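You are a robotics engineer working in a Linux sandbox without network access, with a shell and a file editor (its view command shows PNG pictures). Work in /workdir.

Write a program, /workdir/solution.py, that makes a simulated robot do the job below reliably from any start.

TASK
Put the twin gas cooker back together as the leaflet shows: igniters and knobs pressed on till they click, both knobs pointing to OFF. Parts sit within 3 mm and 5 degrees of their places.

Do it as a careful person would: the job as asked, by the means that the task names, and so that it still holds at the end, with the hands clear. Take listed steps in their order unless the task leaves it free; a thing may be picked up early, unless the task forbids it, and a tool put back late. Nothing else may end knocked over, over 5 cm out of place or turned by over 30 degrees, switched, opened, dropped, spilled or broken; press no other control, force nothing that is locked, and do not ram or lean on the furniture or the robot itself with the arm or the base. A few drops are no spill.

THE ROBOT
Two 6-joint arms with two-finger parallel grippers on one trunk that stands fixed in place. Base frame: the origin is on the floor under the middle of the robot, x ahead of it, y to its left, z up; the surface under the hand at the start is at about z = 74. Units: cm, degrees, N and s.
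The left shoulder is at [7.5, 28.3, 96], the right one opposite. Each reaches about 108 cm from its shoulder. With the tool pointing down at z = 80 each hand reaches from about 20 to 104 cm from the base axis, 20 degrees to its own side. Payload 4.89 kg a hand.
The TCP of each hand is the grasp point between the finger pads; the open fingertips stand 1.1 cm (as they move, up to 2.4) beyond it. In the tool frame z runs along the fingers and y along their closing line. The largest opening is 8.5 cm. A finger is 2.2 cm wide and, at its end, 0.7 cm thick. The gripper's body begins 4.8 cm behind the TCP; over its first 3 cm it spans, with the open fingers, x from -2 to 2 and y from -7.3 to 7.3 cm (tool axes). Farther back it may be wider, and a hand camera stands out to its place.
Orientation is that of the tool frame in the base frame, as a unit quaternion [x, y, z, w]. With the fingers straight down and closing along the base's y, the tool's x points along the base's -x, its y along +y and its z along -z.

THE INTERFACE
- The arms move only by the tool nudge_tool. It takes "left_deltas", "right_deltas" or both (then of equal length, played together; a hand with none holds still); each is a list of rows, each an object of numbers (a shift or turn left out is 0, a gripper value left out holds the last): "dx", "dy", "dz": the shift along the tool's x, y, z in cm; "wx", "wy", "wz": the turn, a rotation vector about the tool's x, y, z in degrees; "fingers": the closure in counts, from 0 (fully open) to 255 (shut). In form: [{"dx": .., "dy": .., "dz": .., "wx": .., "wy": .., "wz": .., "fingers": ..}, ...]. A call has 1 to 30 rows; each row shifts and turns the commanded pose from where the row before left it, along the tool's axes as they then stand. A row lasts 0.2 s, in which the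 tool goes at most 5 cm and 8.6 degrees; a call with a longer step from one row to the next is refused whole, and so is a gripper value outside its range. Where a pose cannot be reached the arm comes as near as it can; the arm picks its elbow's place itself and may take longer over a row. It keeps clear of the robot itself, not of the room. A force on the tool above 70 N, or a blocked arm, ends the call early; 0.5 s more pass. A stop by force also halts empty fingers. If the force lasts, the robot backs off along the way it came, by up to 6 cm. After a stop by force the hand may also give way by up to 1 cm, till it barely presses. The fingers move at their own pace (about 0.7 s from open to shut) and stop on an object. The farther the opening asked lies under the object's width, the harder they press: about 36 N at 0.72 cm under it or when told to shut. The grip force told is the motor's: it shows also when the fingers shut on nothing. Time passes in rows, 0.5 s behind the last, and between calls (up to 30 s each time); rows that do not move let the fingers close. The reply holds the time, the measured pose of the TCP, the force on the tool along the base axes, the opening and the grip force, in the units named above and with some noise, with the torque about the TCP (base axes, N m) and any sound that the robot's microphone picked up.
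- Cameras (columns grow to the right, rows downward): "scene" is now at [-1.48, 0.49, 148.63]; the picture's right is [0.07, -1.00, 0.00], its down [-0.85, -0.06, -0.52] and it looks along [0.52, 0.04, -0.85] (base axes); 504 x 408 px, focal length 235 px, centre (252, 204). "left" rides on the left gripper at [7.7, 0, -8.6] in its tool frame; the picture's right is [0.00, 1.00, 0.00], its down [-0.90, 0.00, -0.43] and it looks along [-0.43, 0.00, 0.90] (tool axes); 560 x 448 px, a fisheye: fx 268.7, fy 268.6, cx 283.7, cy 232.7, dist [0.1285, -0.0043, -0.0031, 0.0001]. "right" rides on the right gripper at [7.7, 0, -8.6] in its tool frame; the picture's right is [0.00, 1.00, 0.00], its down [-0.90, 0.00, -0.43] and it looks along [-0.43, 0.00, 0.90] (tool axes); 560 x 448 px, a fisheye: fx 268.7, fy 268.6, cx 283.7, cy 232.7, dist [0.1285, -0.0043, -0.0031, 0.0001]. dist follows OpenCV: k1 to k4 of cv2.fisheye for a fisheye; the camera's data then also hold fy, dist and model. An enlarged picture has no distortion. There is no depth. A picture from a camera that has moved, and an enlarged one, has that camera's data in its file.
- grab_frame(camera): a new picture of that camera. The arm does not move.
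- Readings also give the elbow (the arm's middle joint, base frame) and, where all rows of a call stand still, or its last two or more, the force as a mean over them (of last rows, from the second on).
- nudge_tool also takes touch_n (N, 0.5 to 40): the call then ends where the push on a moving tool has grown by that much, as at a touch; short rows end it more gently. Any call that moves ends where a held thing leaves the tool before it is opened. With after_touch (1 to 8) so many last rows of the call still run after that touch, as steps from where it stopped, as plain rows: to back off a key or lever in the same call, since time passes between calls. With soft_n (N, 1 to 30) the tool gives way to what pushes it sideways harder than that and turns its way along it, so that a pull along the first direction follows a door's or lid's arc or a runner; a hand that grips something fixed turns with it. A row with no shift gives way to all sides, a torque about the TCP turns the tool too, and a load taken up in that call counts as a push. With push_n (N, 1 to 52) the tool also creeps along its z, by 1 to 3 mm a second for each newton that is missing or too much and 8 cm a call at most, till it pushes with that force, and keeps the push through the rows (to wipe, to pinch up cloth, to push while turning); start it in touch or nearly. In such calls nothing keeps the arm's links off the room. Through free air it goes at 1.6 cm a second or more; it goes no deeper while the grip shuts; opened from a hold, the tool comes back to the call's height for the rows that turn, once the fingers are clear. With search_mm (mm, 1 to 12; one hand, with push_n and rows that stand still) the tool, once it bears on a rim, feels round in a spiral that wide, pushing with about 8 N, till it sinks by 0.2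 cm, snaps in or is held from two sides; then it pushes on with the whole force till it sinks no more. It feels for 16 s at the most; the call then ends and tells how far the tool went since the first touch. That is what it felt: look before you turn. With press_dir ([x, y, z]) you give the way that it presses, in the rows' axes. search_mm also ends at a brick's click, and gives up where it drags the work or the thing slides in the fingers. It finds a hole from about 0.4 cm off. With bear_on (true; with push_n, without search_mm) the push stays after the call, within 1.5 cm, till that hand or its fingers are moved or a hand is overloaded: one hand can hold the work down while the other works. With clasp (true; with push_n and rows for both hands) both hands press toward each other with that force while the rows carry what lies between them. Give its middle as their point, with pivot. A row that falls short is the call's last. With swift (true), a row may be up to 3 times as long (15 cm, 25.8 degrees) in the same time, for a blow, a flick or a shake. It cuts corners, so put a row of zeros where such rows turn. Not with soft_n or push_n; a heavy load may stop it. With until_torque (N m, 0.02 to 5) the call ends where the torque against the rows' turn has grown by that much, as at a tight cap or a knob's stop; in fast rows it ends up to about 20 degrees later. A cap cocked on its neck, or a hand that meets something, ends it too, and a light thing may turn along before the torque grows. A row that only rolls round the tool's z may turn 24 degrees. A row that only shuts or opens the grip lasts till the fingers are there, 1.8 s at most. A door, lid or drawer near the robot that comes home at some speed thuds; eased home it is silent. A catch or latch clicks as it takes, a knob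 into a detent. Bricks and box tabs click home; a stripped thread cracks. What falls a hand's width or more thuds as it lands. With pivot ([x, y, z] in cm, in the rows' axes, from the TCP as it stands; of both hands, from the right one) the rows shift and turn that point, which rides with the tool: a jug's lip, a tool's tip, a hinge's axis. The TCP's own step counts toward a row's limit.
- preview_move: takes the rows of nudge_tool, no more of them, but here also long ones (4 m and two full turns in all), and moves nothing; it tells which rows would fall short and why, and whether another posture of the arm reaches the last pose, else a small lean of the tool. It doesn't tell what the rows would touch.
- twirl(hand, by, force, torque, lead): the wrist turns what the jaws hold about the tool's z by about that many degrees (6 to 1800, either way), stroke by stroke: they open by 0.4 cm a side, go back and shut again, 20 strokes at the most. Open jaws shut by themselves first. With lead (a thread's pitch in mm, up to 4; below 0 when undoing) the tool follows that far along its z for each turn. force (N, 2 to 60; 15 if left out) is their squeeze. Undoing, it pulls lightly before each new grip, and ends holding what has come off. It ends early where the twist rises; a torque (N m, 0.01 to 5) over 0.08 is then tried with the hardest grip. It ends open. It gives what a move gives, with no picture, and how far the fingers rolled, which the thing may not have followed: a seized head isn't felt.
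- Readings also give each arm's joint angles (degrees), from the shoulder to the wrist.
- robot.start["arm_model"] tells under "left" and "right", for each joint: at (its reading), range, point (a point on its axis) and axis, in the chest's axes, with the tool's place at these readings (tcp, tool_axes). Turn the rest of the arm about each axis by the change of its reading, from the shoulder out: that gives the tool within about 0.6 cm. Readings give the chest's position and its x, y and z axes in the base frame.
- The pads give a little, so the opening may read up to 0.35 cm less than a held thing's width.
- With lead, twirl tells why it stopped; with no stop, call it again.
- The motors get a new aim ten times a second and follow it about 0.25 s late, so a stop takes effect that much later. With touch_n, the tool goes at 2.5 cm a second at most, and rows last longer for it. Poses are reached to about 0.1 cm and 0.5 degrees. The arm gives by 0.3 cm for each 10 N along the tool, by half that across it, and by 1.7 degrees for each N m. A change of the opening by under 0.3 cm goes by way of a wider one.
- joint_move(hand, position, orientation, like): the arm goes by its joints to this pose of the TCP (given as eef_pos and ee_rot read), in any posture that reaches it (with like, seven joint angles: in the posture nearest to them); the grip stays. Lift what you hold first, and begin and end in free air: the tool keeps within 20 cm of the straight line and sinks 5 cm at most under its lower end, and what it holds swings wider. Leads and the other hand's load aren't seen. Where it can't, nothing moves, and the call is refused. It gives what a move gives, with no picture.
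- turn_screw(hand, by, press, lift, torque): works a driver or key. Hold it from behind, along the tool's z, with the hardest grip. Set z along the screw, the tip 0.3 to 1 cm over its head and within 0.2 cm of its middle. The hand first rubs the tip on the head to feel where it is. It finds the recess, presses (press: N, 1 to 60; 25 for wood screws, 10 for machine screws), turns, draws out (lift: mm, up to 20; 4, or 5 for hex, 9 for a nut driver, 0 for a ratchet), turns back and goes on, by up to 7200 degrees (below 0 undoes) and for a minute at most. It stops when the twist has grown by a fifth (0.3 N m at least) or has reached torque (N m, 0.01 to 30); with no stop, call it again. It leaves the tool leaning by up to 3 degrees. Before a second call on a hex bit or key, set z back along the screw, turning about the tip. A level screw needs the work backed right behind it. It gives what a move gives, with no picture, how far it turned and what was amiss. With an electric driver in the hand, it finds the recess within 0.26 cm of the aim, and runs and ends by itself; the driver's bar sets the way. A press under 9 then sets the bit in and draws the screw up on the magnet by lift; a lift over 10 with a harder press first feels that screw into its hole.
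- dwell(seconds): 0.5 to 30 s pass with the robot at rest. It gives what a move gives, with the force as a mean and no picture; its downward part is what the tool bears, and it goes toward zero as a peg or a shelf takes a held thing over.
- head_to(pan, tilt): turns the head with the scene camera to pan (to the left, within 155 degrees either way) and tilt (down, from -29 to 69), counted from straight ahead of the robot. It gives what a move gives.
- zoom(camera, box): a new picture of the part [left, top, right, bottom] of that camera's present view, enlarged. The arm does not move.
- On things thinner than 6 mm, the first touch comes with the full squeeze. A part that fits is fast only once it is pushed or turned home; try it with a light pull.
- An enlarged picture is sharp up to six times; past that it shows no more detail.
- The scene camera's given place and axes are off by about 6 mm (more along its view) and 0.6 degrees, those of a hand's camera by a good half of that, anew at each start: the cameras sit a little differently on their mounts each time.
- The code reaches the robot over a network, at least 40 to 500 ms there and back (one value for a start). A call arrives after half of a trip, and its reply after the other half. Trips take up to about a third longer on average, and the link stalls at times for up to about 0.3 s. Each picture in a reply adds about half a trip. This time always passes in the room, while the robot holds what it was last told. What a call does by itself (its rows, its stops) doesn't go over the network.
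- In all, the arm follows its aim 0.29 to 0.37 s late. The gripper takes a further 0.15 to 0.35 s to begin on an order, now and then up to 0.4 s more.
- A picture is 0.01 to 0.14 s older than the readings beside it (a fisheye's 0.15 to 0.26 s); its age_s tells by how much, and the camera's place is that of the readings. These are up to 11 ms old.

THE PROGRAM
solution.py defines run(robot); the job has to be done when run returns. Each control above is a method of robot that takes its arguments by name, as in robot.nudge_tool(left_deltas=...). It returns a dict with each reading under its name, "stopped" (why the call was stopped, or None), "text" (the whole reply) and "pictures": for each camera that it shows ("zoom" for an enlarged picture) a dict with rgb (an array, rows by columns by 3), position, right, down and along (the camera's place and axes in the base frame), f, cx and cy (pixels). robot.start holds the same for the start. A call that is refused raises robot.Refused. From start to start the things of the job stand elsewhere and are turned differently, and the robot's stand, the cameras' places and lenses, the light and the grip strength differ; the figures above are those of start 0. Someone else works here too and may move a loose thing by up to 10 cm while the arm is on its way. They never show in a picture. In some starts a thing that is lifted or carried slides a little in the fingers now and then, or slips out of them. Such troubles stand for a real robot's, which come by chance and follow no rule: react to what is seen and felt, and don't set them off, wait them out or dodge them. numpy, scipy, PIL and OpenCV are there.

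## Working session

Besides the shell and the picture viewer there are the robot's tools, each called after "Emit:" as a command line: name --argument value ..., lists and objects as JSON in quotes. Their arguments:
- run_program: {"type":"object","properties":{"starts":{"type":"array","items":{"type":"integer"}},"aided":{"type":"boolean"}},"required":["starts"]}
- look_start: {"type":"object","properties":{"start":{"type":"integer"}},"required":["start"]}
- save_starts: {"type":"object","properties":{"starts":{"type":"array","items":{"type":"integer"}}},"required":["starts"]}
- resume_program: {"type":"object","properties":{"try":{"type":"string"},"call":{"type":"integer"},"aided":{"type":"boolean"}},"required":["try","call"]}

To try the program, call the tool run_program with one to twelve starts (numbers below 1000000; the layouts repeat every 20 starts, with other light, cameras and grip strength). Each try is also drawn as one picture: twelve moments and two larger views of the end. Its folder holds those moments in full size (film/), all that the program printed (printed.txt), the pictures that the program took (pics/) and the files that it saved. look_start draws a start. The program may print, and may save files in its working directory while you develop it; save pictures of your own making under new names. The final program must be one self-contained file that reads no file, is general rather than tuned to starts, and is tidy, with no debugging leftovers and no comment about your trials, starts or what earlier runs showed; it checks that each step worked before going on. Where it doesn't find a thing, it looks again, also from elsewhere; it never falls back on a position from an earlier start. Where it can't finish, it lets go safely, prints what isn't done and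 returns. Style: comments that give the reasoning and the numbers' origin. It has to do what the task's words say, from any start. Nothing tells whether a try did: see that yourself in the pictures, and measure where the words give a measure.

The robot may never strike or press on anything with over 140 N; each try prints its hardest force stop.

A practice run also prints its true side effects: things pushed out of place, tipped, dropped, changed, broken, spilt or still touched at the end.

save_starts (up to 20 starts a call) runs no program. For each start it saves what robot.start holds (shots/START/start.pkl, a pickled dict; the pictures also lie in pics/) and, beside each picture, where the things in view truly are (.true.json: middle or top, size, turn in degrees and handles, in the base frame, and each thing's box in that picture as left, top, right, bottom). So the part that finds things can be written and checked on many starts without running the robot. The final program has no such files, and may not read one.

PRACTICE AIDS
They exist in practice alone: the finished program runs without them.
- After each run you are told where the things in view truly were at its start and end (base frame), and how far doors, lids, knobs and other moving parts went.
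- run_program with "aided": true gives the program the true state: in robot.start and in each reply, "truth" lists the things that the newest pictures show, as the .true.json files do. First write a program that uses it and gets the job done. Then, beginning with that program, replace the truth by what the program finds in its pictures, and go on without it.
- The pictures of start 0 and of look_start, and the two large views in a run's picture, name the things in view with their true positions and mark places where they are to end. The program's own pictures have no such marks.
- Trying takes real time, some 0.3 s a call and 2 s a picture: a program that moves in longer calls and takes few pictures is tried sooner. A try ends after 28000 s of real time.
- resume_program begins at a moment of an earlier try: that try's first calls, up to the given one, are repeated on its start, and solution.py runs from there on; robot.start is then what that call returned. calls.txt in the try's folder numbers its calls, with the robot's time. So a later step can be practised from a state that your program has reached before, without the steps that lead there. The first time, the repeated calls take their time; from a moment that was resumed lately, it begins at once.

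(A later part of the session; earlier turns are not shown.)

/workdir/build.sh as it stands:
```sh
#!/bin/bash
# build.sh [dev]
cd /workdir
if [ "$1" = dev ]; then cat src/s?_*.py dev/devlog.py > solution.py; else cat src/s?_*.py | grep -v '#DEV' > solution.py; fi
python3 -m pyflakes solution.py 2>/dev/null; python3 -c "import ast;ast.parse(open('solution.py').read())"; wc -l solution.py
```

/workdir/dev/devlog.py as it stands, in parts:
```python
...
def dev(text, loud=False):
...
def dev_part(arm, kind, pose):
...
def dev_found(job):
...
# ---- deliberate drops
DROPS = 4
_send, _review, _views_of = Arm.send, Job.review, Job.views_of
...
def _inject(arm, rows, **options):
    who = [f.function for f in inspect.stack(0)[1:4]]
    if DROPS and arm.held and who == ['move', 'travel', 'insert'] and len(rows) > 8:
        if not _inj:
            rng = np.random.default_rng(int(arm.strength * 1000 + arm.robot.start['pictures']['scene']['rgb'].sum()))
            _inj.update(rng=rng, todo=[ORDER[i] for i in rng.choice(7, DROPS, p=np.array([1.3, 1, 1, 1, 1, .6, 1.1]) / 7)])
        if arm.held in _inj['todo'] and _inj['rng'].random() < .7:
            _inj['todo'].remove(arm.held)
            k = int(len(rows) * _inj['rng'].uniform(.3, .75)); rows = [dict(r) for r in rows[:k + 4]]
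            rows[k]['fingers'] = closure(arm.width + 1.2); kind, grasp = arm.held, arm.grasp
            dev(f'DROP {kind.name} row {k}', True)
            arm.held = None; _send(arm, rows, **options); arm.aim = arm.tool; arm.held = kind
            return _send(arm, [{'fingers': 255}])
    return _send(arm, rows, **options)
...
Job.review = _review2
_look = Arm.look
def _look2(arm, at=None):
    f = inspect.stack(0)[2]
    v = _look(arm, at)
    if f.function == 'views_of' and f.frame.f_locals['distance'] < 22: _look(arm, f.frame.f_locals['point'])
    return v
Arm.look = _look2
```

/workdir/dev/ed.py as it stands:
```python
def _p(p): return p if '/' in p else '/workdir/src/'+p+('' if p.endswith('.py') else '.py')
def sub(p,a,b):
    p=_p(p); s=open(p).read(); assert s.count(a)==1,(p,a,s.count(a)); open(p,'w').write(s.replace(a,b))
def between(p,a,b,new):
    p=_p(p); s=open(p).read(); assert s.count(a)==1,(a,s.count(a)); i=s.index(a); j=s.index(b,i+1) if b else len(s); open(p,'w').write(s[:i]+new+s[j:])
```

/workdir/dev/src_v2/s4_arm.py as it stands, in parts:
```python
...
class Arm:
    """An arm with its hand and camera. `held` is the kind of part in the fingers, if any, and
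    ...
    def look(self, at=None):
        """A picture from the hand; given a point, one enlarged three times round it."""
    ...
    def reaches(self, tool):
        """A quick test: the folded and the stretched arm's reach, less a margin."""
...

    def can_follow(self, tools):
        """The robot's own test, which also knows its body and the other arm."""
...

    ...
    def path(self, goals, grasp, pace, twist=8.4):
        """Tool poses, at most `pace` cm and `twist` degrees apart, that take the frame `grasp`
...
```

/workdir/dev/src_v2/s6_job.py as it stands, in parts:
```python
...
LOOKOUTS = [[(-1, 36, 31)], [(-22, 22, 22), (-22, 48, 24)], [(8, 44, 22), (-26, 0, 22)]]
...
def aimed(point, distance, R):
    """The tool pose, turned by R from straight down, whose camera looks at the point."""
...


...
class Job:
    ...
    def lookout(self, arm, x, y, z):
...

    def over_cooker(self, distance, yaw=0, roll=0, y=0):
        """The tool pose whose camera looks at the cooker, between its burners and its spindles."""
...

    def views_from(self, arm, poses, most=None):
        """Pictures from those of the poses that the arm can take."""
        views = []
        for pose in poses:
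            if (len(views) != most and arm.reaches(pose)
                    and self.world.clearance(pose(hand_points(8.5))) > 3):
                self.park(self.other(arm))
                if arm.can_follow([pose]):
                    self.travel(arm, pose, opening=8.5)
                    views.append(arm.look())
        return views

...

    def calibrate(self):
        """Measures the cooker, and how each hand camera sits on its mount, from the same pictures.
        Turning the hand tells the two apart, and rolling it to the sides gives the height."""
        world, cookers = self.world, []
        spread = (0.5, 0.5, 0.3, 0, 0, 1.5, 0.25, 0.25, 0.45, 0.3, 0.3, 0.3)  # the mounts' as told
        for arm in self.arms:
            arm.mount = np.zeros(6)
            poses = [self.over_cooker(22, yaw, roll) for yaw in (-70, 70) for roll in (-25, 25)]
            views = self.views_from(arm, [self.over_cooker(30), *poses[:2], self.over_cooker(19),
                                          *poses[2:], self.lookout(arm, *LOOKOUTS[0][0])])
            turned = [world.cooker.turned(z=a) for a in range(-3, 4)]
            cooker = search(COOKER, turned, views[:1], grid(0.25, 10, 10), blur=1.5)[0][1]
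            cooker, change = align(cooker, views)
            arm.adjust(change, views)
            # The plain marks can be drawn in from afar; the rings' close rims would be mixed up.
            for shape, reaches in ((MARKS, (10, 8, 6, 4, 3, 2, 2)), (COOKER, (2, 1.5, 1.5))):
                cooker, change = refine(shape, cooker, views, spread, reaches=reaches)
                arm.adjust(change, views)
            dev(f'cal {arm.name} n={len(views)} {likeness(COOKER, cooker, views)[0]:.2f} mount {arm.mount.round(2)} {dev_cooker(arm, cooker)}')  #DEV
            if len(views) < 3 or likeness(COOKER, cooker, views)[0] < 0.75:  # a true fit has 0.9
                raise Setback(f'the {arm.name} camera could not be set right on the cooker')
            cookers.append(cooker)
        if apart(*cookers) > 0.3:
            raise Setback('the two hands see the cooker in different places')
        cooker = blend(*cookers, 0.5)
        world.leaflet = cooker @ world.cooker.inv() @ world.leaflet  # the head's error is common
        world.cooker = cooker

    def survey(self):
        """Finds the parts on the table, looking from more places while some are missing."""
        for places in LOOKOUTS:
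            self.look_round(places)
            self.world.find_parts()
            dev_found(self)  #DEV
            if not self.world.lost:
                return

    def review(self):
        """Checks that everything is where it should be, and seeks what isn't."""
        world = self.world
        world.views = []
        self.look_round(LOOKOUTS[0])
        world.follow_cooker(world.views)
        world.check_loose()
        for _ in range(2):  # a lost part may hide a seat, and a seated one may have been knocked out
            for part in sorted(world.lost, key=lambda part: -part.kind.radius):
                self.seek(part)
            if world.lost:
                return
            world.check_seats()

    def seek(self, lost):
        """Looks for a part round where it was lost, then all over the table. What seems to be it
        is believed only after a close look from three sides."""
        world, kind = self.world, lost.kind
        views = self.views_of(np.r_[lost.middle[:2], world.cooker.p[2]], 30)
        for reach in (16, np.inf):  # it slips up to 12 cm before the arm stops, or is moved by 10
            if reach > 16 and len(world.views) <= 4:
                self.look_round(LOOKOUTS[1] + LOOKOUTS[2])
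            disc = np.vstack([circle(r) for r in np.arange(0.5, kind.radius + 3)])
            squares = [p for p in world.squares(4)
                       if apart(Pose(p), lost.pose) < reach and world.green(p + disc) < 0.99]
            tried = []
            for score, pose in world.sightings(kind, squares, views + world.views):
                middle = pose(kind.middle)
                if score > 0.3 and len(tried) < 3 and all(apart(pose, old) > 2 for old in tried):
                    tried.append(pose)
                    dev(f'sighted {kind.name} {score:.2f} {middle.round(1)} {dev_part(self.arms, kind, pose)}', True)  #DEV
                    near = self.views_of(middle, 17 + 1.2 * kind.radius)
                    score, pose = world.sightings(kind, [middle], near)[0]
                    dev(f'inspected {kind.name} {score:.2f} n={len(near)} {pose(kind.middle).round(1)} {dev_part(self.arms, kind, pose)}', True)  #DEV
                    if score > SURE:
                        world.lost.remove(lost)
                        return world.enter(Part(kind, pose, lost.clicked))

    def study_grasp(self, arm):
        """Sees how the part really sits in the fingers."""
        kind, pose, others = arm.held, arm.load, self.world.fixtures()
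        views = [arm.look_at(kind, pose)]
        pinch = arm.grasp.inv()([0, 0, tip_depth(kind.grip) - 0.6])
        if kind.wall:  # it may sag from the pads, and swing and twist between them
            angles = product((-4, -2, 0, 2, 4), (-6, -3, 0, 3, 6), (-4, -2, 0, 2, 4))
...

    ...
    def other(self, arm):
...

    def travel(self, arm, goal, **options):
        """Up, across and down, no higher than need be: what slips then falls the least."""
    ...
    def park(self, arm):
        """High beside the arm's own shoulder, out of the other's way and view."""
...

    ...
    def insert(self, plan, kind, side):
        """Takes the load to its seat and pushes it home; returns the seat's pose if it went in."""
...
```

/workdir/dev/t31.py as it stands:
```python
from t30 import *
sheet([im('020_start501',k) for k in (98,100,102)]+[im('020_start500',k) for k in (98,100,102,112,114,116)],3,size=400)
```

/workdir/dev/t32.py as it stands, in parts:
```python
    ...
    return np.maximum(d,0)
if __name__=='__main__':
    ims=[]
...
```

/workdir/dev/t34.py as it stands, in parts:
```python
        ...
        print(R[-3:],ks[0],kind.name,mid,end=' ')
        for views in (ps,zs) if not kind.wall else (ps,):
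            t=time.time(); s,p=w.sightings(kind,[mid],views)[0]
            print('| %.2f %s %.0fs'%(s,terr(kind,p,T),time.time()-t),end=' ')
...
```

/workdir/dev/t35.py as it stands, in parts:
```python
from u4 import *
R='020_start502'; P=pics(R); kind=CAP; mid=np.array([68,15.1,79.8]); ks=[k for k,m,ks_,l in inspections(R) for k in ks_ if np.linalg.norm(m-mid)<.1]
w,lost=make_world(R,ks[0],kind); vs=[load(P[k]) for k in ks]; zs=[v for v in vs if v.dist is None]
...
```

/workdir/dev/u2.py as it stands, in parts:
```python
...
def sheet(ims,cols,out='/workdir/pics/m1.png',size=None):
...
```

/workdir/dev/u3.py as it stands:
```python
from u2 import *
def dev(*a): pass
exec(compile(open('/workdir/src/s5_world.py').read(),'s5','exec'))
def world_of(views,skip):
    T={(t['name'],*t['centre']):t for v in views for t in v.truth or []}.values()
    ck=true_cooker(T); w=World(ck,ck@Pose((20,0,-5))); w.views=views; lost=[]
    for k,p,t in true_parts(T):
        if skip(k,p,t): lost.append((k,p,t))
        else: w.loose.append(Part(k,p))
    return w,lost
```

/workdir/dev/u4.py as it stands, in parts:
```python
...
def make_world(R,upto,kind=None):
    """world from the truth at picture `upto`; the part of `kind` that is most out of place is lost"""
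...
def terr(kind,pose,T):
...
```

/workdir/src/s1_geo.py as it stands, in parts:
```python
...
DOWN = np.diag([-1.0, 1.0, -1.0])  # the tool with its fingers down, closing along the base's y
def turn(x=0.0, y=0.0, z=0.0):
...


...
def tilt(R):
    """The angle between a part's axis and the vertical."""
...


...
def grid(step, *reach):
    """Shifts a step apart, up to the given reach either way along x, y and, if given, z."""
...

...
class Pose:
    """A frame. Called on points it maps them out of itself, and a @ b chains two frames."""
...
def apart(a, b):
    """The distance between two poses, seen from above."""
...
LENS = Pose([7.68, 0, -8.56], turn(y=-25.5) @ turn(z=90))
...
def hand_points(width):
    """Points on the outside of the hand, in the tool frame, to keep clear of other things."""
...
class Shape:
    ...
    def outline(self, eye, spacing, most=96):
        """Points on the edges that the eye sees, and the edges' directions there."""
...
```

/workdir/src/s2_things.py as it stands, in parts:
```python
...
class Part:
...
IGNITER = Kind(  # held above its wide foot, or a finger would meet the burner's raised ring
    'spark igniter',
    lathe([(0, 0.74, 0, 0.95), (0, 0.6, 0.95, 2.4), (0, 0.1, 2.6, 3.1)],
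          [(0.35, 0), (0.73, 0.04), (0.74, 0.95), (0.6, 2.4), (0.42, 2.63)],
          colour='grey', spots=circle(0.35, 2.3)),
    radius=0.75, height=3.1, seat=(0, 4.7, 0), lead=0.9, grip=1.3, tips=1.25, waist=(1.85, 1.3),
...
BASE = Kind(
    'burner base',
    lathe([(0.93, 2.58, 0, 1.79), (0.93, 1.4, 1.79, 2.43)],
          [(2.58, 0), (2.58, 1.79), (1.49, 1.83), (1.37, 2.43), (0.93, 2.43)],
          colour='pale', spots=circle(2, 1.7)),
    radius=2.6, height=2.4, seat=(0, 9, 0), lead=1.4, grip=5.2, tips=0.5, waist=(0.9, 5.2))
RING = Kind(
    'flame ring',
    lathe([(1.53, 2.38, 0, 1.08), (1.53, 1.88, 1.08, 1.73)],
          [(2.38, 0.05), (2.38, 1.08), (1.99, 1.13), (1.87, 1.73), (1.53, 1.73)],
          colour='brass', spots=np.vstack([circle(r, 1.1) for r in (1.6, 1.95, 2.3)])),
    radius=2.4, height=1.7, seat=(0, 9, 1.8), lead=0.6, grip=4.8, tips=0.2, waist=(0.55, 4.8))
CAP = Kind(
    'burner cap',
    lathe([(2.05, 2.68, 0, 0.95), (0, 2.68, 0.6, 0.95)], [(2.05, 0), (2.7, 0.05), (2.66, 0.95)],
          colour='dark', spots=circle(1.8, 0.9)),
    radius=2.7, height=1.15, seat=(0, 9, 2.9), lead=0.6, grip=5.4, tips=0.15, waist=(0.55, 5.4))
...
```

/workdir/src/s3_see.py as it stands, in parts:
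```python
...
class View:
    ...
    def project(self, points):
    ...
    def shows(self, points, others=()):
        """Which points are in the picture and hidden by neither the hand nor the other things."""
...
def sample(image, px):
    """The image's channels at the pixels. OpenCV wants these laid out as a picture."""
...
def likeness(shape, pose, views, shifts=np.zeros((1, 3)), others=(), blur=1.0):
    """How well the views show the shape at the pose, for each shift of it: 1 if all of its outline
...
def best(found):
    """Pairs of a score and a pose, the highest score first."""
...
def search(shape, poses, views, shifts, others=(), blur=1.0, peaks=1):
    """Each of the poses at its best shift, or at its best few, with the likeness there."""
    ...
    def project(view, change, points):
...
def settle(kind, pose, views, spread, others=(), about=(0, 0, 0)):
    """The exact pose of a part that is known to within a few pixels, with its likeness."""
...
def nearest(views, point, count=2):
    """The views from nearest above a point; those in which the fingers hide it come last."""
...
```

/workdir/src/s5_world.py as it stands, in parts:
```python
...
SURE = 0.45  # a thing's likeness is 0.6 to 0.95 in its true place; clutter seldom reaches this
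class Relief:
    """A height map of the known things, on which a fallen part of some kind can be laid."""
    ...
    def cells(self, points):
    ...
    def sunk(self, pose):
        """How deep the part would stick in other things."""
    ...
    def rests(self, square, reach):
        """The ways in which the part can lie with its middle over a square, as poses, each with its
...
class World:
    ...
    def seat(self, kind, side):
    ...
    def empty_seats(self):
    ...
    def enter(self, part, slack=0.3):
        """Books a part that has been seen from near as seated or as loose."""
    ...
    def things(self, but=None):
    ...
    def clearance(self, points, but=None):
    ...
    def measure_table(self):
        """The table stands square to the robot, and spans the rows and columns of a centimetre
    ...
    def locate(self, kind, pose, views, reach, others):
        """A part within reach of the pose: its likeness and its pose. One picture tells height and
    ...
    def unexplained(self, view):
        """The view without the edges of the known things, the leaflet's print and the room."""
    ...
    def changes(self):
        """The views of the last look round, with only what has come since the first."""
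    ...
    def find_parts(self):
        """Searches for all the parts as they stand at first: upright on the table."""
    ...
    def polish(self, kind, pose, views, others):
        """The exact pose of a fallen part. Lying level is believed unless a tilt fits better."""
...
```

View /workdir/pics/m1.png

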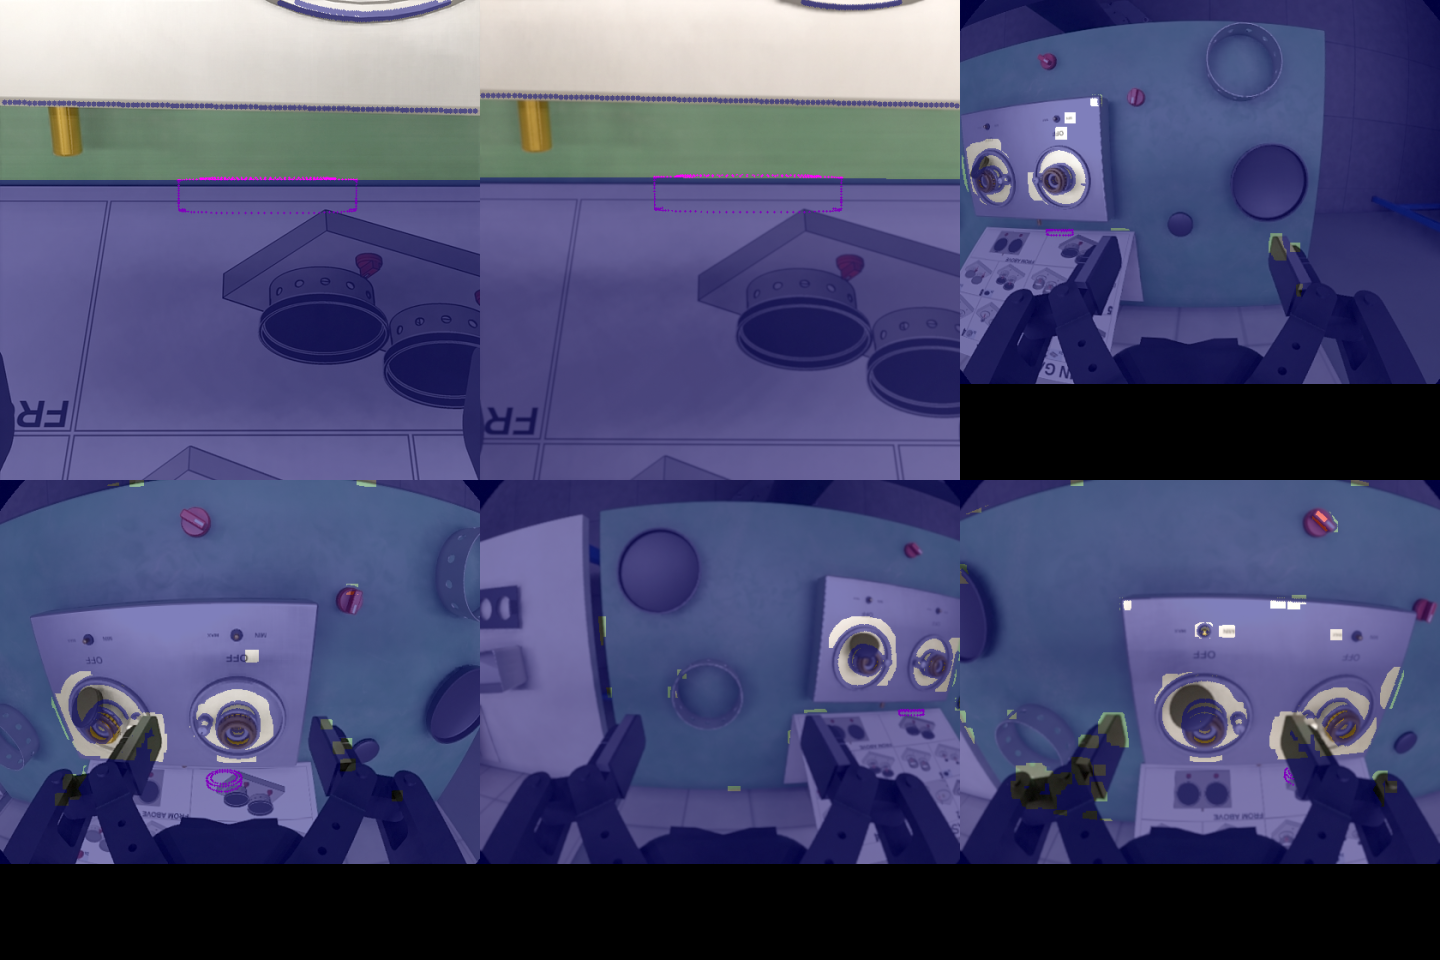

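```bash
cd /workdir/dev; cat > /tmp/e3.py <<'E'
import sys; sys.path.insert(0,'/workdir/dev')
from ed import *
between('s5_world','    def sightings(self','    def polish(',"""    def suspects(self, kind, views):
        \"\"\"The squares over which the views show something besides the table and known things.\"\"\"
        relief, squares = Relief(self, kind), self.squares(4)
        squares[:, 2] = relief.heights[relief.cells(squares + 160)] + 1
        patch = squares[:, None] + grid(0.4, 2.4, 2.4)
        area = 0
        for view in map(self.unexplained, views):
            new = np.float32(~view.ignored) * (1 - view.colours['table'])
            area = np.maximum(area, sample(new, view.project(patch)).mean((1, 2)) * view.shows(squares))
        return squares, area

    def sightings(self, kind, squares, views):
        \"\"\"The likeliest poses of a part that may lie any way up, and on anything, in the
        squares, each with its likeness.\"\"\"
        relief, others, rough = Relief(self, kind), self.things(), []
        fresh = [self.unexplained(view) for view in views]
        blur = (2.5 if kind.wall else 1.5) * views[0].zoom
        for square in squares:
            some = nearest(fresh, square, 3)
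            ways = best((likeness(kind.shape, way[0], some[:1], way[1], blur=blur).max(), way)
                        for way in relief.rests(square, 2))
            found = best(search(kind.shape, [pose], some, shifts, others, blur)[0]
                         for _, (pose, shifts) in ways[:max(8, 100 // len(squares))])
            rough += found[:max(2, 12 // len(squares))]
        found = [self.polish(kind, pose, nearest(fresh, pose.p, 3), others)
                 for _, pose in best(rough)[:12]]
        found = [(score - max(relief.sunk(pose) - 0.25, 0), pose) for score, pose in found]
        # The map is too coarse to let a part sink into its seat.
        seats = [self.seat(*seat) for seat in self.empty_seats() if seat[0] is kind]
        return best(found + [self.polish(kind, seat, nearest(views, seat.p, 3), others) for seat in seats
                             if any(apart(seat, Pose(square)) < 3 for square in squares)])

""")
E
python3 /tmp/e3.py
cat > t36.py <<'E'
from u4 import *
cases=[('020_start500',23,IGNITER),('020_start500',41,IGNITER),('020_start500',75,RING),('020_start500',93,CAP),('020_start500',107,CAP),('020_start501',23,IGNITER),('020_start502',41,BASE),('020_start502',63,RING),('020_start502',83,RING),('020_start502',101,CAP),('020_start503',31,BASE),('020_start503',65,CAP)]
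if __name__=='__main__':
  for R,k,kind in cases[int(sys.argv[1])::2]:
    w,lost=make_world(R,k,kind); T=[t for v in w.views for t in v.truth or []]
    if not lost:
        s=[s for s in w.seated if s[0] is kind][-1]; w.seated.remove(s); lost=[(kind,w.seat(*s),None)]
    t=time.time(); vs=w.changes(); sq,a=w.suspects(kind,vs); mid=lost[0][1](kind.middle)
    d=np.abs(sq-mid)[:,:2].max(1)
    print(R[-3:],k,kind.name,mid,'n>0.02',(a>.02).sum(),'n>.1',(a>.1).sum(),'true area',a[d<2.1],'rank',(a>a[d<2.1].max()).sum(),'%.0fs'%(time.time()-t))
    t=time.time(); f=w.sightings(kind,sq[a>.1],vs)
    tried=[]
    for s,p in f:
        if all(apart(p,o)>2 for o in tried) and len(tried)<3: tried.append(p); print('     %.2f'%s,p(kind.middle).round(1),terr(kind,p,T))
    print('     %.0fs'%(time.time()-t),flush=True)
E
(python3 t36.py 1 > /tmp/a.txt 2>&1 &) ; python3 t36.py 0; sleep 30; cat /tmp/a.txt
```

```text
500 23 spark igniter [52.5  -1.9  80.55] n>0.02 43 n>.1 17 true area [0.52] rank 2 3s
     0.43 [52.5 -1.8 80.6] err [-0.04  0.08  0.13] tilt 3/0
     0.15 [24.6 13.1 74.6] err [ -7.56 -10.7   -0.91] tilt 90/0
     0.07 [54.6  0.7 80.6] err [2.08 2.62 0.05] tilt 0/0
     13s
500 75 flame ring [56.7  40.   74.85] n>0.02 74 n>.1 48 true area [0.44] rank 4 3s
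     0.61 [56.5 39.8 74.7] err [-0.15 -0.23 -0.09] tilt 9/0
     0.19 [52.4 -3.1 83.3] err [-2.08 -0.09  1.7 ] tilt 155/0
     0.07 [55.  14.5 81.6] err [ 0.54 17.53  0.05] tilt 0/0
     36s
500 107 burner cap [ 61.9 -21.3  74.6] n>0.02 78 n>.1 53 true area [0.66] rank 1 2s
     0.92 [ 61.9 -21.3  74.6] err [-0.    0.02 -0.03] tilt 0/180
     0.47 [ 60.4 -19.   76.5] err [-1.48  2.31  1.92] tilt 89/180
     0.39 [54.4 -3.1 82.9] err [-7.52 18.21  8.33] tilt 8/180
     34s
502 41 burner base [53.5 -2.  80.9] n>0.02 61 n>.1 30 true area [0.84] rank 0 3s
     0.64 [53.5 -1.7 80.5] err [ 0.    0.25 -0.37] tilt 154/19
     0.16 [39.2  4.3 81.4] err [-14.34   6.35   0.53] tilt 81/19
     0.15 [ 51.2 -51.9  76.4] err [ -2.35 -49.92  -4.48] tilt 90/19
     27s
502 83 flame ring [54.94  0.47 81.65] n>0.02 69 n>.1 46 true area [0.52] rank 1 3s
     0.83 [54.9  0.5 81.6] err [-0.08  0.03  0.05] tilt 0/0
     0.28 [57.5  2.3 81.3] err [ 2.55  1.77 -0.34] tilt 131/0
     0.26 [53.2  0.2 83.4] err [-1.8  -0.33  1.76] tilt 102/0
     37s
503 31 burner base [53.9 -2.3 80.5] n>0.02 49 n>.1 24 true area [0.94 0.81] rank 0 3s
     0.73 [53.9 -2.3 80.5] err [-0.02 -0.01  0.01] tilt 6/8
     0.28 [50.  -1.7 82.9] err [-3.87  0.57  2.38] tilt 72/8
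     0.15 [52.1 -6.  81.7] err [-1.83 -3.69  1.2 ] tilt 82/8
     22s
500 41 spark igniter [54.4   1.2  80.55] n>0.02 40 n>.1 15 true area [0.38] rank 1 3s
     0.60 [54.4  1.3 80.6] err [ 0.02  0.06 -0.15] tilt 0/0
     0.36 [24.8 10.7 74.9] err [ -7.41 -13.12  -0.61] tilt 104/0
     0.17 [55.8 -0.6 79.5] err [ 1.37 -1.76 -1.16] tilt 102/0
     12s
500 93 burner cap [51.8 -4.9 81.4] n>0.02 89 n>.1 60 true area [0.56] rank 1 3s
     0.51 [53.9 -3.4 82.5] err [2.1  1.51 1.08] tilt 0/49
     0.49 [51.7 -5.  81.5] err [-0.11 -0.13  0.06] tilt 61/49
     0.35 [54.8 14.6 83. ] err [ 2.96 19.55  1.56] tilt 6/49
     40s
501 23 spark igniter [50.7  1.1 79.7] n>0.02 28 n>.1 11 true area [0.41 0.28] rank 2 3s
     0.42 [50.4  1.1 80. ] err [-0.25  0.03  0.27] tilt 102/96
     0.03 [55.2  9.  80.4] err [4.5  7.95 0.65] tilt 0/96
     -0.00 [50.4  1.6 79.1] err [-0.26  0.48 -0.62] tilt 105/96
     12s
502 63 flame ring [55.1 -7.3 80.1] n>0.02 76 n>.1 49 true area [0.67] rank 0 3s
     0.57 [55.1 -7.4 80.1] err [-0.04 -0.06 -0.01] tilt 16/12
     0.30 [53.4 -6.5 82.4] err [-1.7   0.82  2.3 ] tilt 98/12
     0.24 [ 57.8 -12.3  76.1] err [ 2.71 -4.99 -3.98] tilt 91/12
     41s
502 101 burner cap [51.9 -0.9 81.4] n>0.02 91 n>.1 61 true area [0.58] rank 1 3s
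     0.50 [51.7 -0.9 81.5] err [-0.16  0.03  0.09] tilt 53/49
     0.50 [54.5  0.1 82.5] err [2.56 1.04 1.08] tilt 0/49
     0.37 [55.6 18.1 83. ] err [ 3.7  19.02  1.57] tilt 4/49
     45s
503 65 burner cap [62.  25.6 79.6] n>0.02 126 n>.1 70 true area [0.69 0.51] rank 3 3s
     0.97 [ 86.3 -46.7  77.1] err [ 24.1  -45.37  -5.37] tilt 85/0
     0.72 [62.2 26.  79.4] err [ 0.18  0.36 -0.22] tilt 0/9
     0.58 [ 44.7 -42.1  77.6] err [-17.51 -40.78  -4.88] tilt 111/0
     43s
```

```bash
cd /workdir/dev; cat > /tmp/e4.py <<'E'
import sys; sys.path.insert(0,'/workdir/dev')
from ed import *
between('s5_world','    def suspects(self','',"""    def suspects(self, kind, views):
        \"\"\"The squares round which the views show enough that is neither table nor ignored.\"\"\"
        relief, points = Relief(self, kind), self.squares(0.5)
        points[:, 2] = relief.heights[relief.cells(points + 160)] + 1
        odd = np.zeros(len(points), bool)
        for view in map(self.unexplained, views):
            strange = sample(~view.ignored * (1 - view.colours['table']), view.project(points))
            odd |= view.shows(points) & (strange[:, 0] > 0.5)
        return [p for p in self.squares(4) if 6 * kind.radius  # less than any part's own area
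                < np.sum(np.hypot(*(points[odd] - p).T[:2]) < kind.radius + 2)]

    def sightings(self, kind, squares, views):
        \"\"\"The likeliest poses of a part that may lie any way up, and on anything, in the
        squares, each with its likeness.\"\"\"
        relief, others, rough = Relief(self, kind), self.things(), []
        fresh = [self.unexplained(view) for view in views]
        for square in squares:
            some = nearest(fresh, square, 3)
            blur = (2.5 if kind.wall else 1.5) * some[0].zoom
            ways = best((likeness(kind.shape, way[0], some[:1], way[1], blur=blur).max(), way)
                        for way in relief.rests(square, 2))
            found = best(search(kind.shape, [pose], some, shifts, others, blur)[0]
                         for _, (pose, shifts) in ways[:max(8, 100 // len(squares))])
            rough += found[:max(2, 12 // len(squares))]
        found = [self.polish(kind, pose, fresh) for _, pose in best(rough)[:12]]
        found = [(score - max(relief.sunk(pose) - 0.25, 0), pose) for score, pose in found]
        # The map is too coarse to let a part sink into its seat.
        seats = [self.seat(*seat) for seat in self.empty_seats() if seat[0] is kind]
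        return best(found + [self.polish(kind, seat, views) for seat in seats
                             if any(apart(seat, Pose(square)) < 3 for square in squares)])

    def identify(self, kind, place, views):
        \"\"\"The likeness and the pose of a part in close views. Turned over it has much the same
        outline, so of the two ways up it is given the one that accounts for more edges.\"\"\"
        def evidence(found):
            edges = sum(len(view.outline(kind.shape, found[1], self.things())[0]) for view in views)
            return (found[0] - 0.3) * edges

        found = self.sightings(kind, [place], views)[:1] or [(0, Pose(place))]
        if not kind.wall and found[0][0] > SURE:
            over = found[0][1].turned(x=180, about=kind.middle)
            found.append(self.polish(kind, over, [self.unexplained(view) for view in views]))
            dev(f'flip {[(round(f[0], 2), round(tilt(f[1].R)), round(evidence(f))) for f in found]}')  #DEV
        return max(found, key=evidence)

    def polish(self, kind, pose, views):
        \"\"\"The exact pose of a fallen part. Lying level is believed unless a tilt fits better.\"\"\"
        views, others = nearest(views, pose.p, 3), self.things()
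        angle, reach = (2.5, 0.45) if kind.wall else (5, 0.3)
        turned = [pose.turned(*angle * way[:2], about=kind.middle) for way in grid(1, 1, 1)]
        rough = search(kind.shape, turned, views, grid(0.15, reach, reach, 0.45), others,
                       views[0].zoom)
        found = [settle(kind, near, views, (0.2, 0.2, 0.2, angle, angle), others, kind.middle)
                 for _, near in rough[:3]]
        if tilt(pose.R) < 1:
            score, level = self.locate(kind, pose, views, 0.5, others)
            found.append((score + 0.03, level))
        return best(found)[0]


""")
between('s6_job','    def views_from(self','    def calibrate(','''    def views_from(self, arms, poses, most=None, at=None):
        """Pictures from the poses, each by the first of the arms that can take it."""
        views = []
        for pose in poses:
            if len(views) == most or self.world.clearance(pose(hand_points(8.5))) < 3:
                continue
            for arm in [arm for arm in arms if arm.reaches(pose)]:
                self.park(self.other(arm))
                if arm.can_follow([pose]):
                    self.travel(arm, pose, opening=8.5)
                    views.append(arm.look(at))
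                    break
        return views

    def views_of(self, point, distance, enlarged=False):
        """Three pictures of a point from different sides. Near its base an arm has to lean out,
        and so it has near the wall."""
        turns = [turn(y=pitch) @ turn(z=yaw) for pitch in (0, -30) for yaw in (-70, 0, 70, 140, -140)]
        arms = sorted(self.arms, key=lambda arm: -arm.side * point[1])
        return self.views_from(arms, [aimed(point, distance, R) for R in turns], 3,
                               point if enlarged else None)

    def look_round(self, places):
        """Adds views of the table from the places; the first of all also show the burners."""
        world, first = self.world, not self.world.views
        for arm in self.arms:
            poses = [self.lookout(arm, *place) for place in places]
            poses += [self.over_cooker(27, y=9 * arm.side)] if first else []
            world.views += self.views_from([arm], poses)

''')
sub('s6_job','''views = self.views_from(arm, [self.over_cooker(30), *poses[:2], self.over_cooker(19),
                                          *poses[2:], self.lookout(arm, *LOOKOUTS[0][0])])''','''views = self.views_from([arm], [self.over_cooker(30), *poses[:2], self.over_cooker(19),
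                                            *poses[2:], self.lookout(arm, *LOOKOUTS[0][0])])''')
between('s6_job','    def survey(self','    def review(','''    def survey(self):
        """Finds the parts on the table, looking from more places while some are missing."""
        world = self.world
        for places in LOOKOUTS:
            self.look_round(places)
            if not world.first_views:
                world.first_views = list(world.views)
                world.measure_table()
                dev(f'table {world.near} {world.far} leaflet {world.leaflet.p.round(1)}')  #DEV
            world.find_parts()
            dev_found(self)  #DEV
            if not world.lost:
                return

''')
between('s6_job','    def seek(self','    def study_grasp(','''    def seek(self, lost):
        """Looks for a part where something has changed, and then everywhere, from more places."""
        world = self.world
        if not self.inspect(lost, world.changes()):
            if len(world.views) <= len(world.first_views):
                self.look_round(LOOKOUTS[1] + LOOKOUTS[2])
            last_seen = np.r_[lost.middle[:2], world.cooker.p[2]]
            self.inspect(lost, world.views + self.views_of(last_seen, 30))

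    def inspect(self, lost, views):
        """Takes a close look from three sides at what seems to be the part; tells whether it was."""
        world, kind, tried = self.world, lost.kind, []
        for score, pose in world.sightings(kind, world.suspects(kind, views), views):
            middle = pose(kind.middle)
            if score > 0.25 and len(tried) < 3 and all(apart(pose, old) > 2 for old in tried):
                tried.append(pose)
                dev(f'sighted {kind.name} {score:.2f} {middle.round(1)} {dev_part(self.arms, kind, pose)}', True)  #DEV
                near = self.views_of(middle, 17 + 1.2 * kind.radius, enlarged=not kind.wall)
                score, pose = world.identify(kind, middle, near) if len(near) > 1 else (0, pose)
                dev(f'inspected {kind.name} {score:.2f} n={len(near)} {pose(kind.middle).round(1)} {dev_part(self.arms, kind, pose)}', True)  #DEV
                if score > SURE:
                    world.lost.remove(lost)
                    world.enter(Part(kind, pose, lost.clicked))
                    return True
        return False

''')
E
python3 /tmp/e4.py; grep -n "pitch in" ../dev/src_v2/s6_job.py; python3 - <<'E'
import sys; sys.path.insert(0,'/workdir/dev')
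from u2 import *
for p in (30,-30): print(p, (turn(y=p)@DOWN)[:,2], 'wrist', -24*(turn(y=p)@DOWN)[:,2], 'cam dir', (turn(y=p)@DOWN@LENS.R)[:,2])
E
```

```text
126:        turns = [turn(y=pitch) @ turn(z=yaw) for pitch in (0, 30) for yaw in (-70, 0, 70, 140, -140)]
30 [-0.5   0.   -0.87] wrist [12.   -0.   20.78] cam dir [-0.08  0.   -1.  ]
-30 [ 0.5   0.   -0.87] wrist [-12.    -0.    20.78] cam dir [ 0.82  0.   -0.57]
```

```bash
cd /workdir/dev; python3 - <<'E'
from ed import *
sub('s6_job','''        turns = [turn(y=pitch) @ turn(z=yaw) for pitch in (0, -30) for yaw in (-70, 0, 70, 140, -140)]
''','''        turns = [turn(y=pitch) @ turn(z=yaw)
                 for pitch in (0, 30, -25) for yaw in (-70, 0, 70, 140, -140)]
''')
sub('s6_job','''Near its base an arm has to lean out,
        and so it has near the wall.''','''The hand has to lean for a point
        near the arm's base or near the wall.''')
sub('/workdir/dev/t34.py',"for views in (ps,zs) if not kind.wall else (ps,):","for views in (zs,) if not kind.wall else (ps,):")
sub('/workdir/dev/t34.py',"w.sightings(kind,[mid],views)[0]","w.identify(kind,mid,views)")
sub('/workdir/dev/u3.py',"def dev(*a): pass","def dev(*a):\n    if a[0].startswith('flip'): print(a[0],end=' ')")
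sub('/workdir/dev/devlog.py','''_look = Arm.look
def _look2(arm, at=None):
    f = inspect.stack(0)[2]
    v = _look(arm, at)
    if f.function == 'views_of' and f.frame.f_locals['distance'] < 22: _look(arm, f.frame.f_locals['point'])
    return v
Arm.look = _look2''','')
E
(python3 t34.py 020_start500 020_start501 > /tmp/a.txt 2>&1 &) ; python3 t34.py 020_start502 020_start503; sleep 25; cat /tmp/a.txt
```

```text
502 45 burner base [53.5 -2.  80.7] flip [(np.float64(0.85), 19, 658), (np.float64(0.77), 160, 250)] | 0.85 err [-0.03 -0.03 -0.  ] tilt 19/19 12s 
502 73 flame ring [55.  -7.3 80.4] flip [(np.float64(0.83), 12, 664), (np.float64(0.82), 169, 259)] | 0.83 err [-0.03 -0.02 -0.02] tilt 12/12 11s 
502 87 flame ring [55.   0.3 81.5] flip [(np.float64(0.98), 0, 846), (np.float64(0.89), 178, 272)] | 0.98 err [-0.03  0.01  0.05] tilt 0/0 14s 
502 105 burner cap [70.2 -2.4 80. ] | 0.11 err [16.57 -0.27  1.64] tilt 84/49 5s 
502 117 burner cap [64.6  3.8 76.5] | 0.16 err [14.16  7.02 -4.23] tilt 64/49 6s 
502 132 burner cap [68.  15.1 79.8] | 0.45 err [14.87 16.78 -2.06] tilt 69/49 6s 
502 144 burner cap [68.3 19.1 80.4] | 0.15 err [  0.16 -22.22   5.75] tilt 54/0 5s 
502 156 burner cap [74.9 35.2 91.3] | 0.12 err [ 7.99 -7.69 17.59] tilt 84/0 7s 
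502 162 burner cap [68.3 20.6 79.8] | 0.36 err [  0.42 -20.22   4.57] tilt 69/0 5s 
503 35 burner base [54.  -2.4 80.3] flip [(np.float64(0.89), 7, 691), (np.float64(0.78), 172, 241)] | 0.89 err [-0.02 -0.01  0.06] tilt 7/8 10s 
503 69 burner cap [62.1 25.5 79.4] flip [(np.float64(0.92), 9, 289), (np.float64(0.55), 170, 185)] | 0.92 err [0.   0.02 0.02] tilt 9/9 11s 
500 27 spark igniter [52.5 -2.  80.3] flip [(np.float64(0.72), 1, 265), (np.float64(0.48), 178, 116)] | 0.72 err [ 0.05  0.04 -0.04] tilt 1/0 11s 
500 45 spark igniter [54.4  1.2 80.7] flip [(np.float64(0.73), 0, 243), (np.float64(0.49), 171, 106)] | 0.73 err [-0.    0.06 -0.15] tilt 0/0 10s 
500 79 flame ring [56.6 39.9 75. ] flip [(np.float64(1.0), 0, 865), (np.float64(0.83), 179, 321)] | 1.00 err [-0.   -0.04  0.05] tilt 0/0 10s 
500 97 burner cap [51.9 -4.8 81.3] flip [(np.float64(0.77), 50, 231), (np.float64(0.5), 131, 155)] | 0.77 err [ 0.02 -0.01 -0.  ] tilt 50/49 10s 
500 111 burner cap [ 62.  -21.3  74.7] flip [(np.float64(0.97), 0, 313), (np.float64(0.96), 177, 485)] | 0.96 err [-0.01  0.05 -0.09] tilt 177/180 8s 
501 27 spark igniter [52.7 16.2 80.6] | 0.19 err [ 1.83 15.43  0.46] tilt 63/96 8s 
501 33 spark igniter [50.3 14.8 79.7] | 0.20 err [ 1.72 15.21  0.37] tilt 65/96 10s 
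501 39 spark igniter [47.5 -1.8 79.7] | 0.20 err [-1.33 -0.75 -0.09] tilt 92/96 7s 
501 97 spark igniter [49.7  0.9 80.2] flip [(np.float64(0.55), 98, 197), (np.float64(0.23), 76, -41)] | 0.55 err [-0.11 -0.02 -0.04] tilt 98/96 12s 
501 103 spark igniter [59.4 -0.1 79.9] | 0.21 err [ 7.73 -3.18  0.69] tilt 73/96 9s 
501 122 spark igniter [73.4 -0.  91.5] | 0.03 err [20.2  -3.6   5.75] tilt 0/96 5s 
501 139 spark igniter [20.4 14.3 75.8] | 0.03 err [-13.   -11.6    0.05] tilt 0/0 6s 
501 145 spark igniter [17.4  8.5 74.3] | 0.03 err [-16.   -17.4    0.05] tilt 0/0 6s 
```

```bash
cd /workdir/dev; python3 - <<'E'
from ed import *
sub('s5_world',"return (found[0] - 0.3) * edges","return (found[0] - SURE) * edges")
sub('s5_world',"        if tilt(pose.R) < 1:\n            score, level","        if not 1 < tilt(pose.R) < 179:\n            score, level")
sub('s5_world',"[(round(f[0], 2),","[(round(float(f[0]), 2),")
sub('/workdir/dev/devlog.py',"uniform(.3, .75)","uniform(.2, .7)")
E
cd ..; ./build.sh dev; sed -i 's/^DROPS = 4/DROPS = 0/' solution.py; cd dev; sed -n 1,114p mock.py | head -60; timeout 550 python3 -u mock.py 3 lyingigniter 2>&1 | tail -20
```

```text
1731 solution.py
"""Kinematic mock for flow tests: python3 mock.py layout [event ...]"""
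import sys,os,pickle,json,glob,time
os.makedirs('/tmp/mock',exist_ok=True); os.chdir('/tmp/mock')
exec(compile(open('/workdir/solution.py').read(),'solution.py','exec'))
layout=int(sys.argv[1]); events=sys.argv[2:]
st=pickle.load(open(f'/workdir/shots/{layout}/start.pkl','rb'))
T={(t['name'],*t['centre']):t for f in glob.glob(f'/workdir/shots/{layout}/pics/*.true.json') for t in json.load(open(f))['things']}.values()
b=[t for t in T if t['name']=='cooker body'][0]; R=turn(z=b['yaw']+90); CK=[Pose(np.array([*b['centre'][:2],79])+R@(2,0,0),R)]
PARTS=[Part(k,Pose([*t['centre'][:2],74],turn(z=t['yaw']+90))) for t in T for k in ORDER if k.name==t['name']]
COL={IGNITER:(200,195,190),BASE:(170,165,160),RING:(150,115,40),CAP:(32,30,29),GUARD:(110,125,105),PAN:(36,34,33),KNOB:(150,25,25)}
rng=np.random.default_rng(1)
def render(cam,f,c,size,dist=None):
    u,v=np.meshgrid(np.arange(size[0])+.5-c[0],np.arange(size[1])+.5-c[1]); u=u/f[0]; v=v/f[1]
    if dist is None: d=np.dstack([u,v,np.ones_like(u)])
    else:
        r=np.hypot(u,v)+1e-9; A=np.linspace(0,1.5,300); a=np.interp(r,A*np.polyval([*dist[::-1],1],A*A),A); d=np.dstack([np.sin(a)*u/r,np.sin(a)*v/r,np.cos(a)])
    D=unit(d.reshape(-1,3))@cam.R.T; depth=np.full(len(D),1e3); rgb=np.full((len(D),3),90.)
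    t=(74-cam.p[2])/D[:,2]; P=cam.p+t[:,None]*D; m=(t>0)&(P[:,0]>15)&(P[:,0]<105)&(abs(P[:,1])<80); depth[m]=t[m]; rgb[m]=(60,110,70)
    def thing(shape,pose,col,rad,extra=()):
        to=pose.p-cam.p; idx=np.flatnonzero(D@unit(to)>np.cos(np.arcsin(min(rad/np.linalg.norm(to),1)))) if rad<np.linalg.norm(to) else np.arange(len(D))
        e=pose.inv()(cam.p); d=D[idx]@pose.R+1e-12
        def put(t,m,shade,col=col):
            m=m&(t>0)&(t<depth[idx]); depth[idx[m]]=t[m]; rgb[idx[m]]=np.multiply(col,shade)
        for k,(box,cl) in enumerate([(b,col) for b in shape.boxes]+list(extra)):
            ends=(np.array(box)[:,None]-e)/d; en=ends.min(0); t=en.max(1); ok=t<ends.max(0).min(1)
            for ax in range(3): put(t,ok&(en.argmax(1)==ax),(.5,.65,1.0 if shape is COOKER else 1.3)[ax],cl)
        for k,(x,y,ri,ro,lo,hi) in enumerate(shape.tubes):
            ex=e[:2]-(x,y); a=(d[:,:2]**2).sum(1); bb=d[:,:2]@ex
            for z,sh in ((hi,1.25 if shape is COOKER else 1-.2*k),(lo,.8)):
                t=(z-e[2])/d[:,2]; r=np.linalg.norm(ex+t[:,None]*d[:,:2],axis=1); put(t,(r>=ri)&(r<=ro),sh)
            for r,s in ((ro,-1),(ri,1)):
                q=bb*bb-a*(ex@ex-r*r); t=(-bb+s*np.sqrt(np.maximum(q,0)))/a; z=e[2]+t*d[:,2]; put(t,(q>0)&(z>lo)&(z<hi)&(r>0),.55)
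    thing(COOKER,CK[0],(150,145,140),30,[(((-14.85,-17.85,-1),(8.85,17.85,0)),(120,116,112))]+[])
    thing(Shape([(-11.3,y,0,.7,0,.1) for y in (9,-9)]),CK[0],(30,30,30),30)
    for p in PARTS: thing(p.kind.shape,p.pose,COL[p.kind],p.kind.radius+p.kind.height,[(((.3,-.14,2.4),(1.4,.14,2.6)),(190,190,190))] if p.kind is KNOB else [])
    im=cv2.GaussianBlur(rgb.reshape(size[1],size[0],3),(0,0),.7)
    return np.clip(im+rng.normal(0,1.2,im.shape),0,255).astype(np.uint8)
def fire(name):
    if name in events: events.remove(name); print('   [event]',name); return True
class Robot:
    class Refused(Exception): pass
    def __init__(s):
        s.t=0; s.calls=0; s.tool={h:Pose(st[h+'_eef_pos'],DOWN) for h in ('left','right')}; s.w={h:8.5 for h in s.tool}; s.held={h:None for h in s.tool}; s.g={h:0 for h in s.tool}; s.snapped=set()
        s.start=dict(st); p=dict(st['pictures']['scene']); p['rgb']=cv2.resize(render(Pose(p['position']+(.5,.5,0),np.array([p['right'],p['down'],p['along']]).T),(3*p['f'],)*2,(3*p['cx'],3*p['cy']),(1512,1224)),(504,408),interpolation=cv2.INTER_AREA); s.start['pictures']={**st['pictures'],'scene':p}
    def truth(s):
        return [dict(name='cooker body',centre=CK[0]([-2,0,-1.8]).tolist(),yaw=heading(CK[0].R)-90)]+[dict(name=p.kind.name,centre=p.pose([0,0,p.kind.height/2]).tolist(),yaw=heading(p.pose.R)-90,tilt=tilt(p.pose.R),foot_top_z=[round(float(p.pose.p[2]),1)]) for p in PARTS]
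    def head_to(s,**k): pass
    def preview_move(s,**k):
        return {'text':'ok'}
    def floor(s,p):
        q=CK[0].inv()(p.pose.p)
        if -15<q[0]<9 and abs(q[1])<18:
            off=min(np.hypot(*(q-np.multiply(p.kind.seat,(1,a,1)))[:2]) for a in (1,-1))
            if off>2: return 79
            return 79+p.kind.seat[2]+(0 if off<.3 and 'jam'+p.kind.name.split()[1] not in events else .8)
        return 74
    def nudge_tool(s,**k):
        h='left' if 'left_deltas' in k else 'right'; rows=k[h+'_deltas']; assert 0<len(rows)<=30; stopped=None; text=''; s.calls+=1
        for r in rows:
            d=np.array([r.get(a,0) for a in ('dx','dy','dz','wx','wy','wz')]); assert np.linalg.norm(d[:3])<=5 and np.linalg.norm(d[3:])<=8.6,d
sighted spark igniter 0.27 [48.1  4.2 80. ] err [ -4.78 -25.49   5.23] tilt 85.0/89 z [74.8]
inspected spark igniter 0.24 n=3 [48.5  3.5 79.6] err [ -4.32 -26.24   4.86] tilt 86.1/89 z [74.8]
STILL LOST [('spark igniter', {(45.8, 32.5, 75.55, np.float64(0.0)), (52.83420587834011, 29.72785019840598, 74.75, np.float64(89.99999999999999))})]
Stopping: dev stop.
Not done: the right spark igniter, the left spark igniter, the right burner base, the left burner base, the right flame ring, the left flame ring, the right burner cap, the left burner cap, the right wind guard, the left wind guard, the right crepe pan, the left crepe pan, the right gas knob, the left gas knob.
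calls 62 sim 181 real 179 left events []
WRONG burner base [-20.21  10.92  -5.  ] 0.0
WRONG flame ring [-21.12  21.84  -5.  ] 0.0
WRONG burner cap [ 3.24 25.11 -5.  ] 0.0
WRONG wind guard [-13.38  35.6   -5.  ] 0.0
WRONG crepe pan [ 7.82 41.43 -5.  ] 0.0
WRONG burner base [-22.3  -11.25  -5.  ] 0.0
WRONG flame ring [ -0.83 -30.13  -5.  ] 0.0
WRONG burner cap [-10.27 -26.86  -5.  ] 0.0
WRONG wind guard [ 14.89 -46.3   -5.  ] 8.537736462515939e-07
WRONG crepe pan [-12.63 -47.72  -5.  ] 0.0
WRONG spark igniter [-9.75 23.45 -4.25] 89.99999999999999
WRONG gas knob [-20.04   3.52  -5.  ] 0.0
WRONG spark igniter [-15.76  25.14  -5.  ] 0.0
WRONG gas knob [-19.4 -28.3  -5. ] 0.0
```

```bash
cd /tmp/mock; grep -v "^    " log.txt | cut -c1-200 | tail -22; sed -n 60,114p /workdir/dev/mock.py | grep -n -i "lying" | cut -c1-300; cd /workdir/dev; python3 - <<'E'
from u2 import *
fs=sorted(glob.glob('/tmp/mock/0[12]*look_round*.png'),key=os.path.getmtime)
print(fs)
sheet([np.array(Image.open(f)) for f in fs[-8:]],4,size=400)
E
```

```text
check gas knob 0.84 [-0.    0.01  0.  ] 0.0
check flame ring 0.94 [-0.  0.  0.] 0.0
check flame ring 0.93 [0.01 0.   0.  ] 0.0
check crepe pan 0.96 [0.08 0.05 0.  ] 0.0
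check crepe pan 0.96 [-0.24  0.04  0.  ] 0.0
check burner cap 0.97 [ 0.01 -0.01  0.  ] 0.0
check burner cap 0.93 [0.01 0.04 0.  ] 0.0
check burner base 0.96 [0. 0. 0.] 0.0
check burner base 0.96 [ 0. -0.  0.] 0.0
check wind guard 0.93 [0.   0.01 0.  ] 0.0
check wind guard 0.88 [ 0.03 -0.03  0.  ] 0.0
check spark igniter 0.82 [-0.01 -0.04  0.  ] 0.0
sighted spark igniter 0.47 [52.8 29.7 74.9] err [-0.04 -0.04  0.13] tilt 83.6/89 z [74.8]
inspected spark igniter 0.00 n=1 [52.8 29.7 74.9] err [-0.04 -0.04  0.13] tilt 83.6/89 z [74.8]
sighted spark igniter 0.62 [52.8 29.8 74.6] err [-0.03  0.03 -0.16] tilt 105.8/89 z [74.8]
inspected spark igniter 0.00 n=0 [52.8 29.8 74.6] err [-0.03  0.03 -0.16] tilt 105.8/89 z [74.8]
sighted spark igniter 0.32 [ 85.3 -40.4  75.1] err [ 32.48 -70.09   0.31] tilt 124.8/89 z [74.8]
inspected spark igniter 0.10 n=2 [ 86.5 -38.5  74.5] err [ 33.66 -68.21  -0.2 ] tilt 102.8/89 z [74.8]
sighted spark igniter 0.27 [48.1  4.2 80. ] err [ -4.78 -25.49   5.23] tilt 85.0/89 z [74.8]
inspected spark igniter 0.24 n=3 [48.5  3.5 79.6] err [ -4.32 -26.24   4.86] tilt 86.1/89 z [74.8]
review took 158 s
STILL LOST [('spark igniter', {(45.8, 32.5, 75.55, np.float64(0.0)), (52.83420587834011, 29.72785019840598, 74.75, np.float64(89.99999999999999))})]
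25:                    for ev,R,z in (('slip',np.eye(3),0),('lying',turn(z=40)@turn(x=90),p.kind.radius),('flip',turn(x=180),p.kind.height)):
['/tmp/mock/015_look_round_.png', '/tmp/mock/016_look_round_.png', '/tmp/mock/017_look_round_.png', '/tmp/mock/018_look_round_.png', '/tmp/mock/020_look_round_.png', '/tmp/mock/021_look_round_.png', '/tmp/mock/022_look_round_.png', '/tmp/mock/023_look_round_.png', '/tmp/mock/025_look_round_.png', '/tmp/mock/026_look_round_.png', '/tmp/mock/027_look_round_.png', '/tmp/mock/028_look_round_.png', '/tmp/mock/029_look_round_.png']
```

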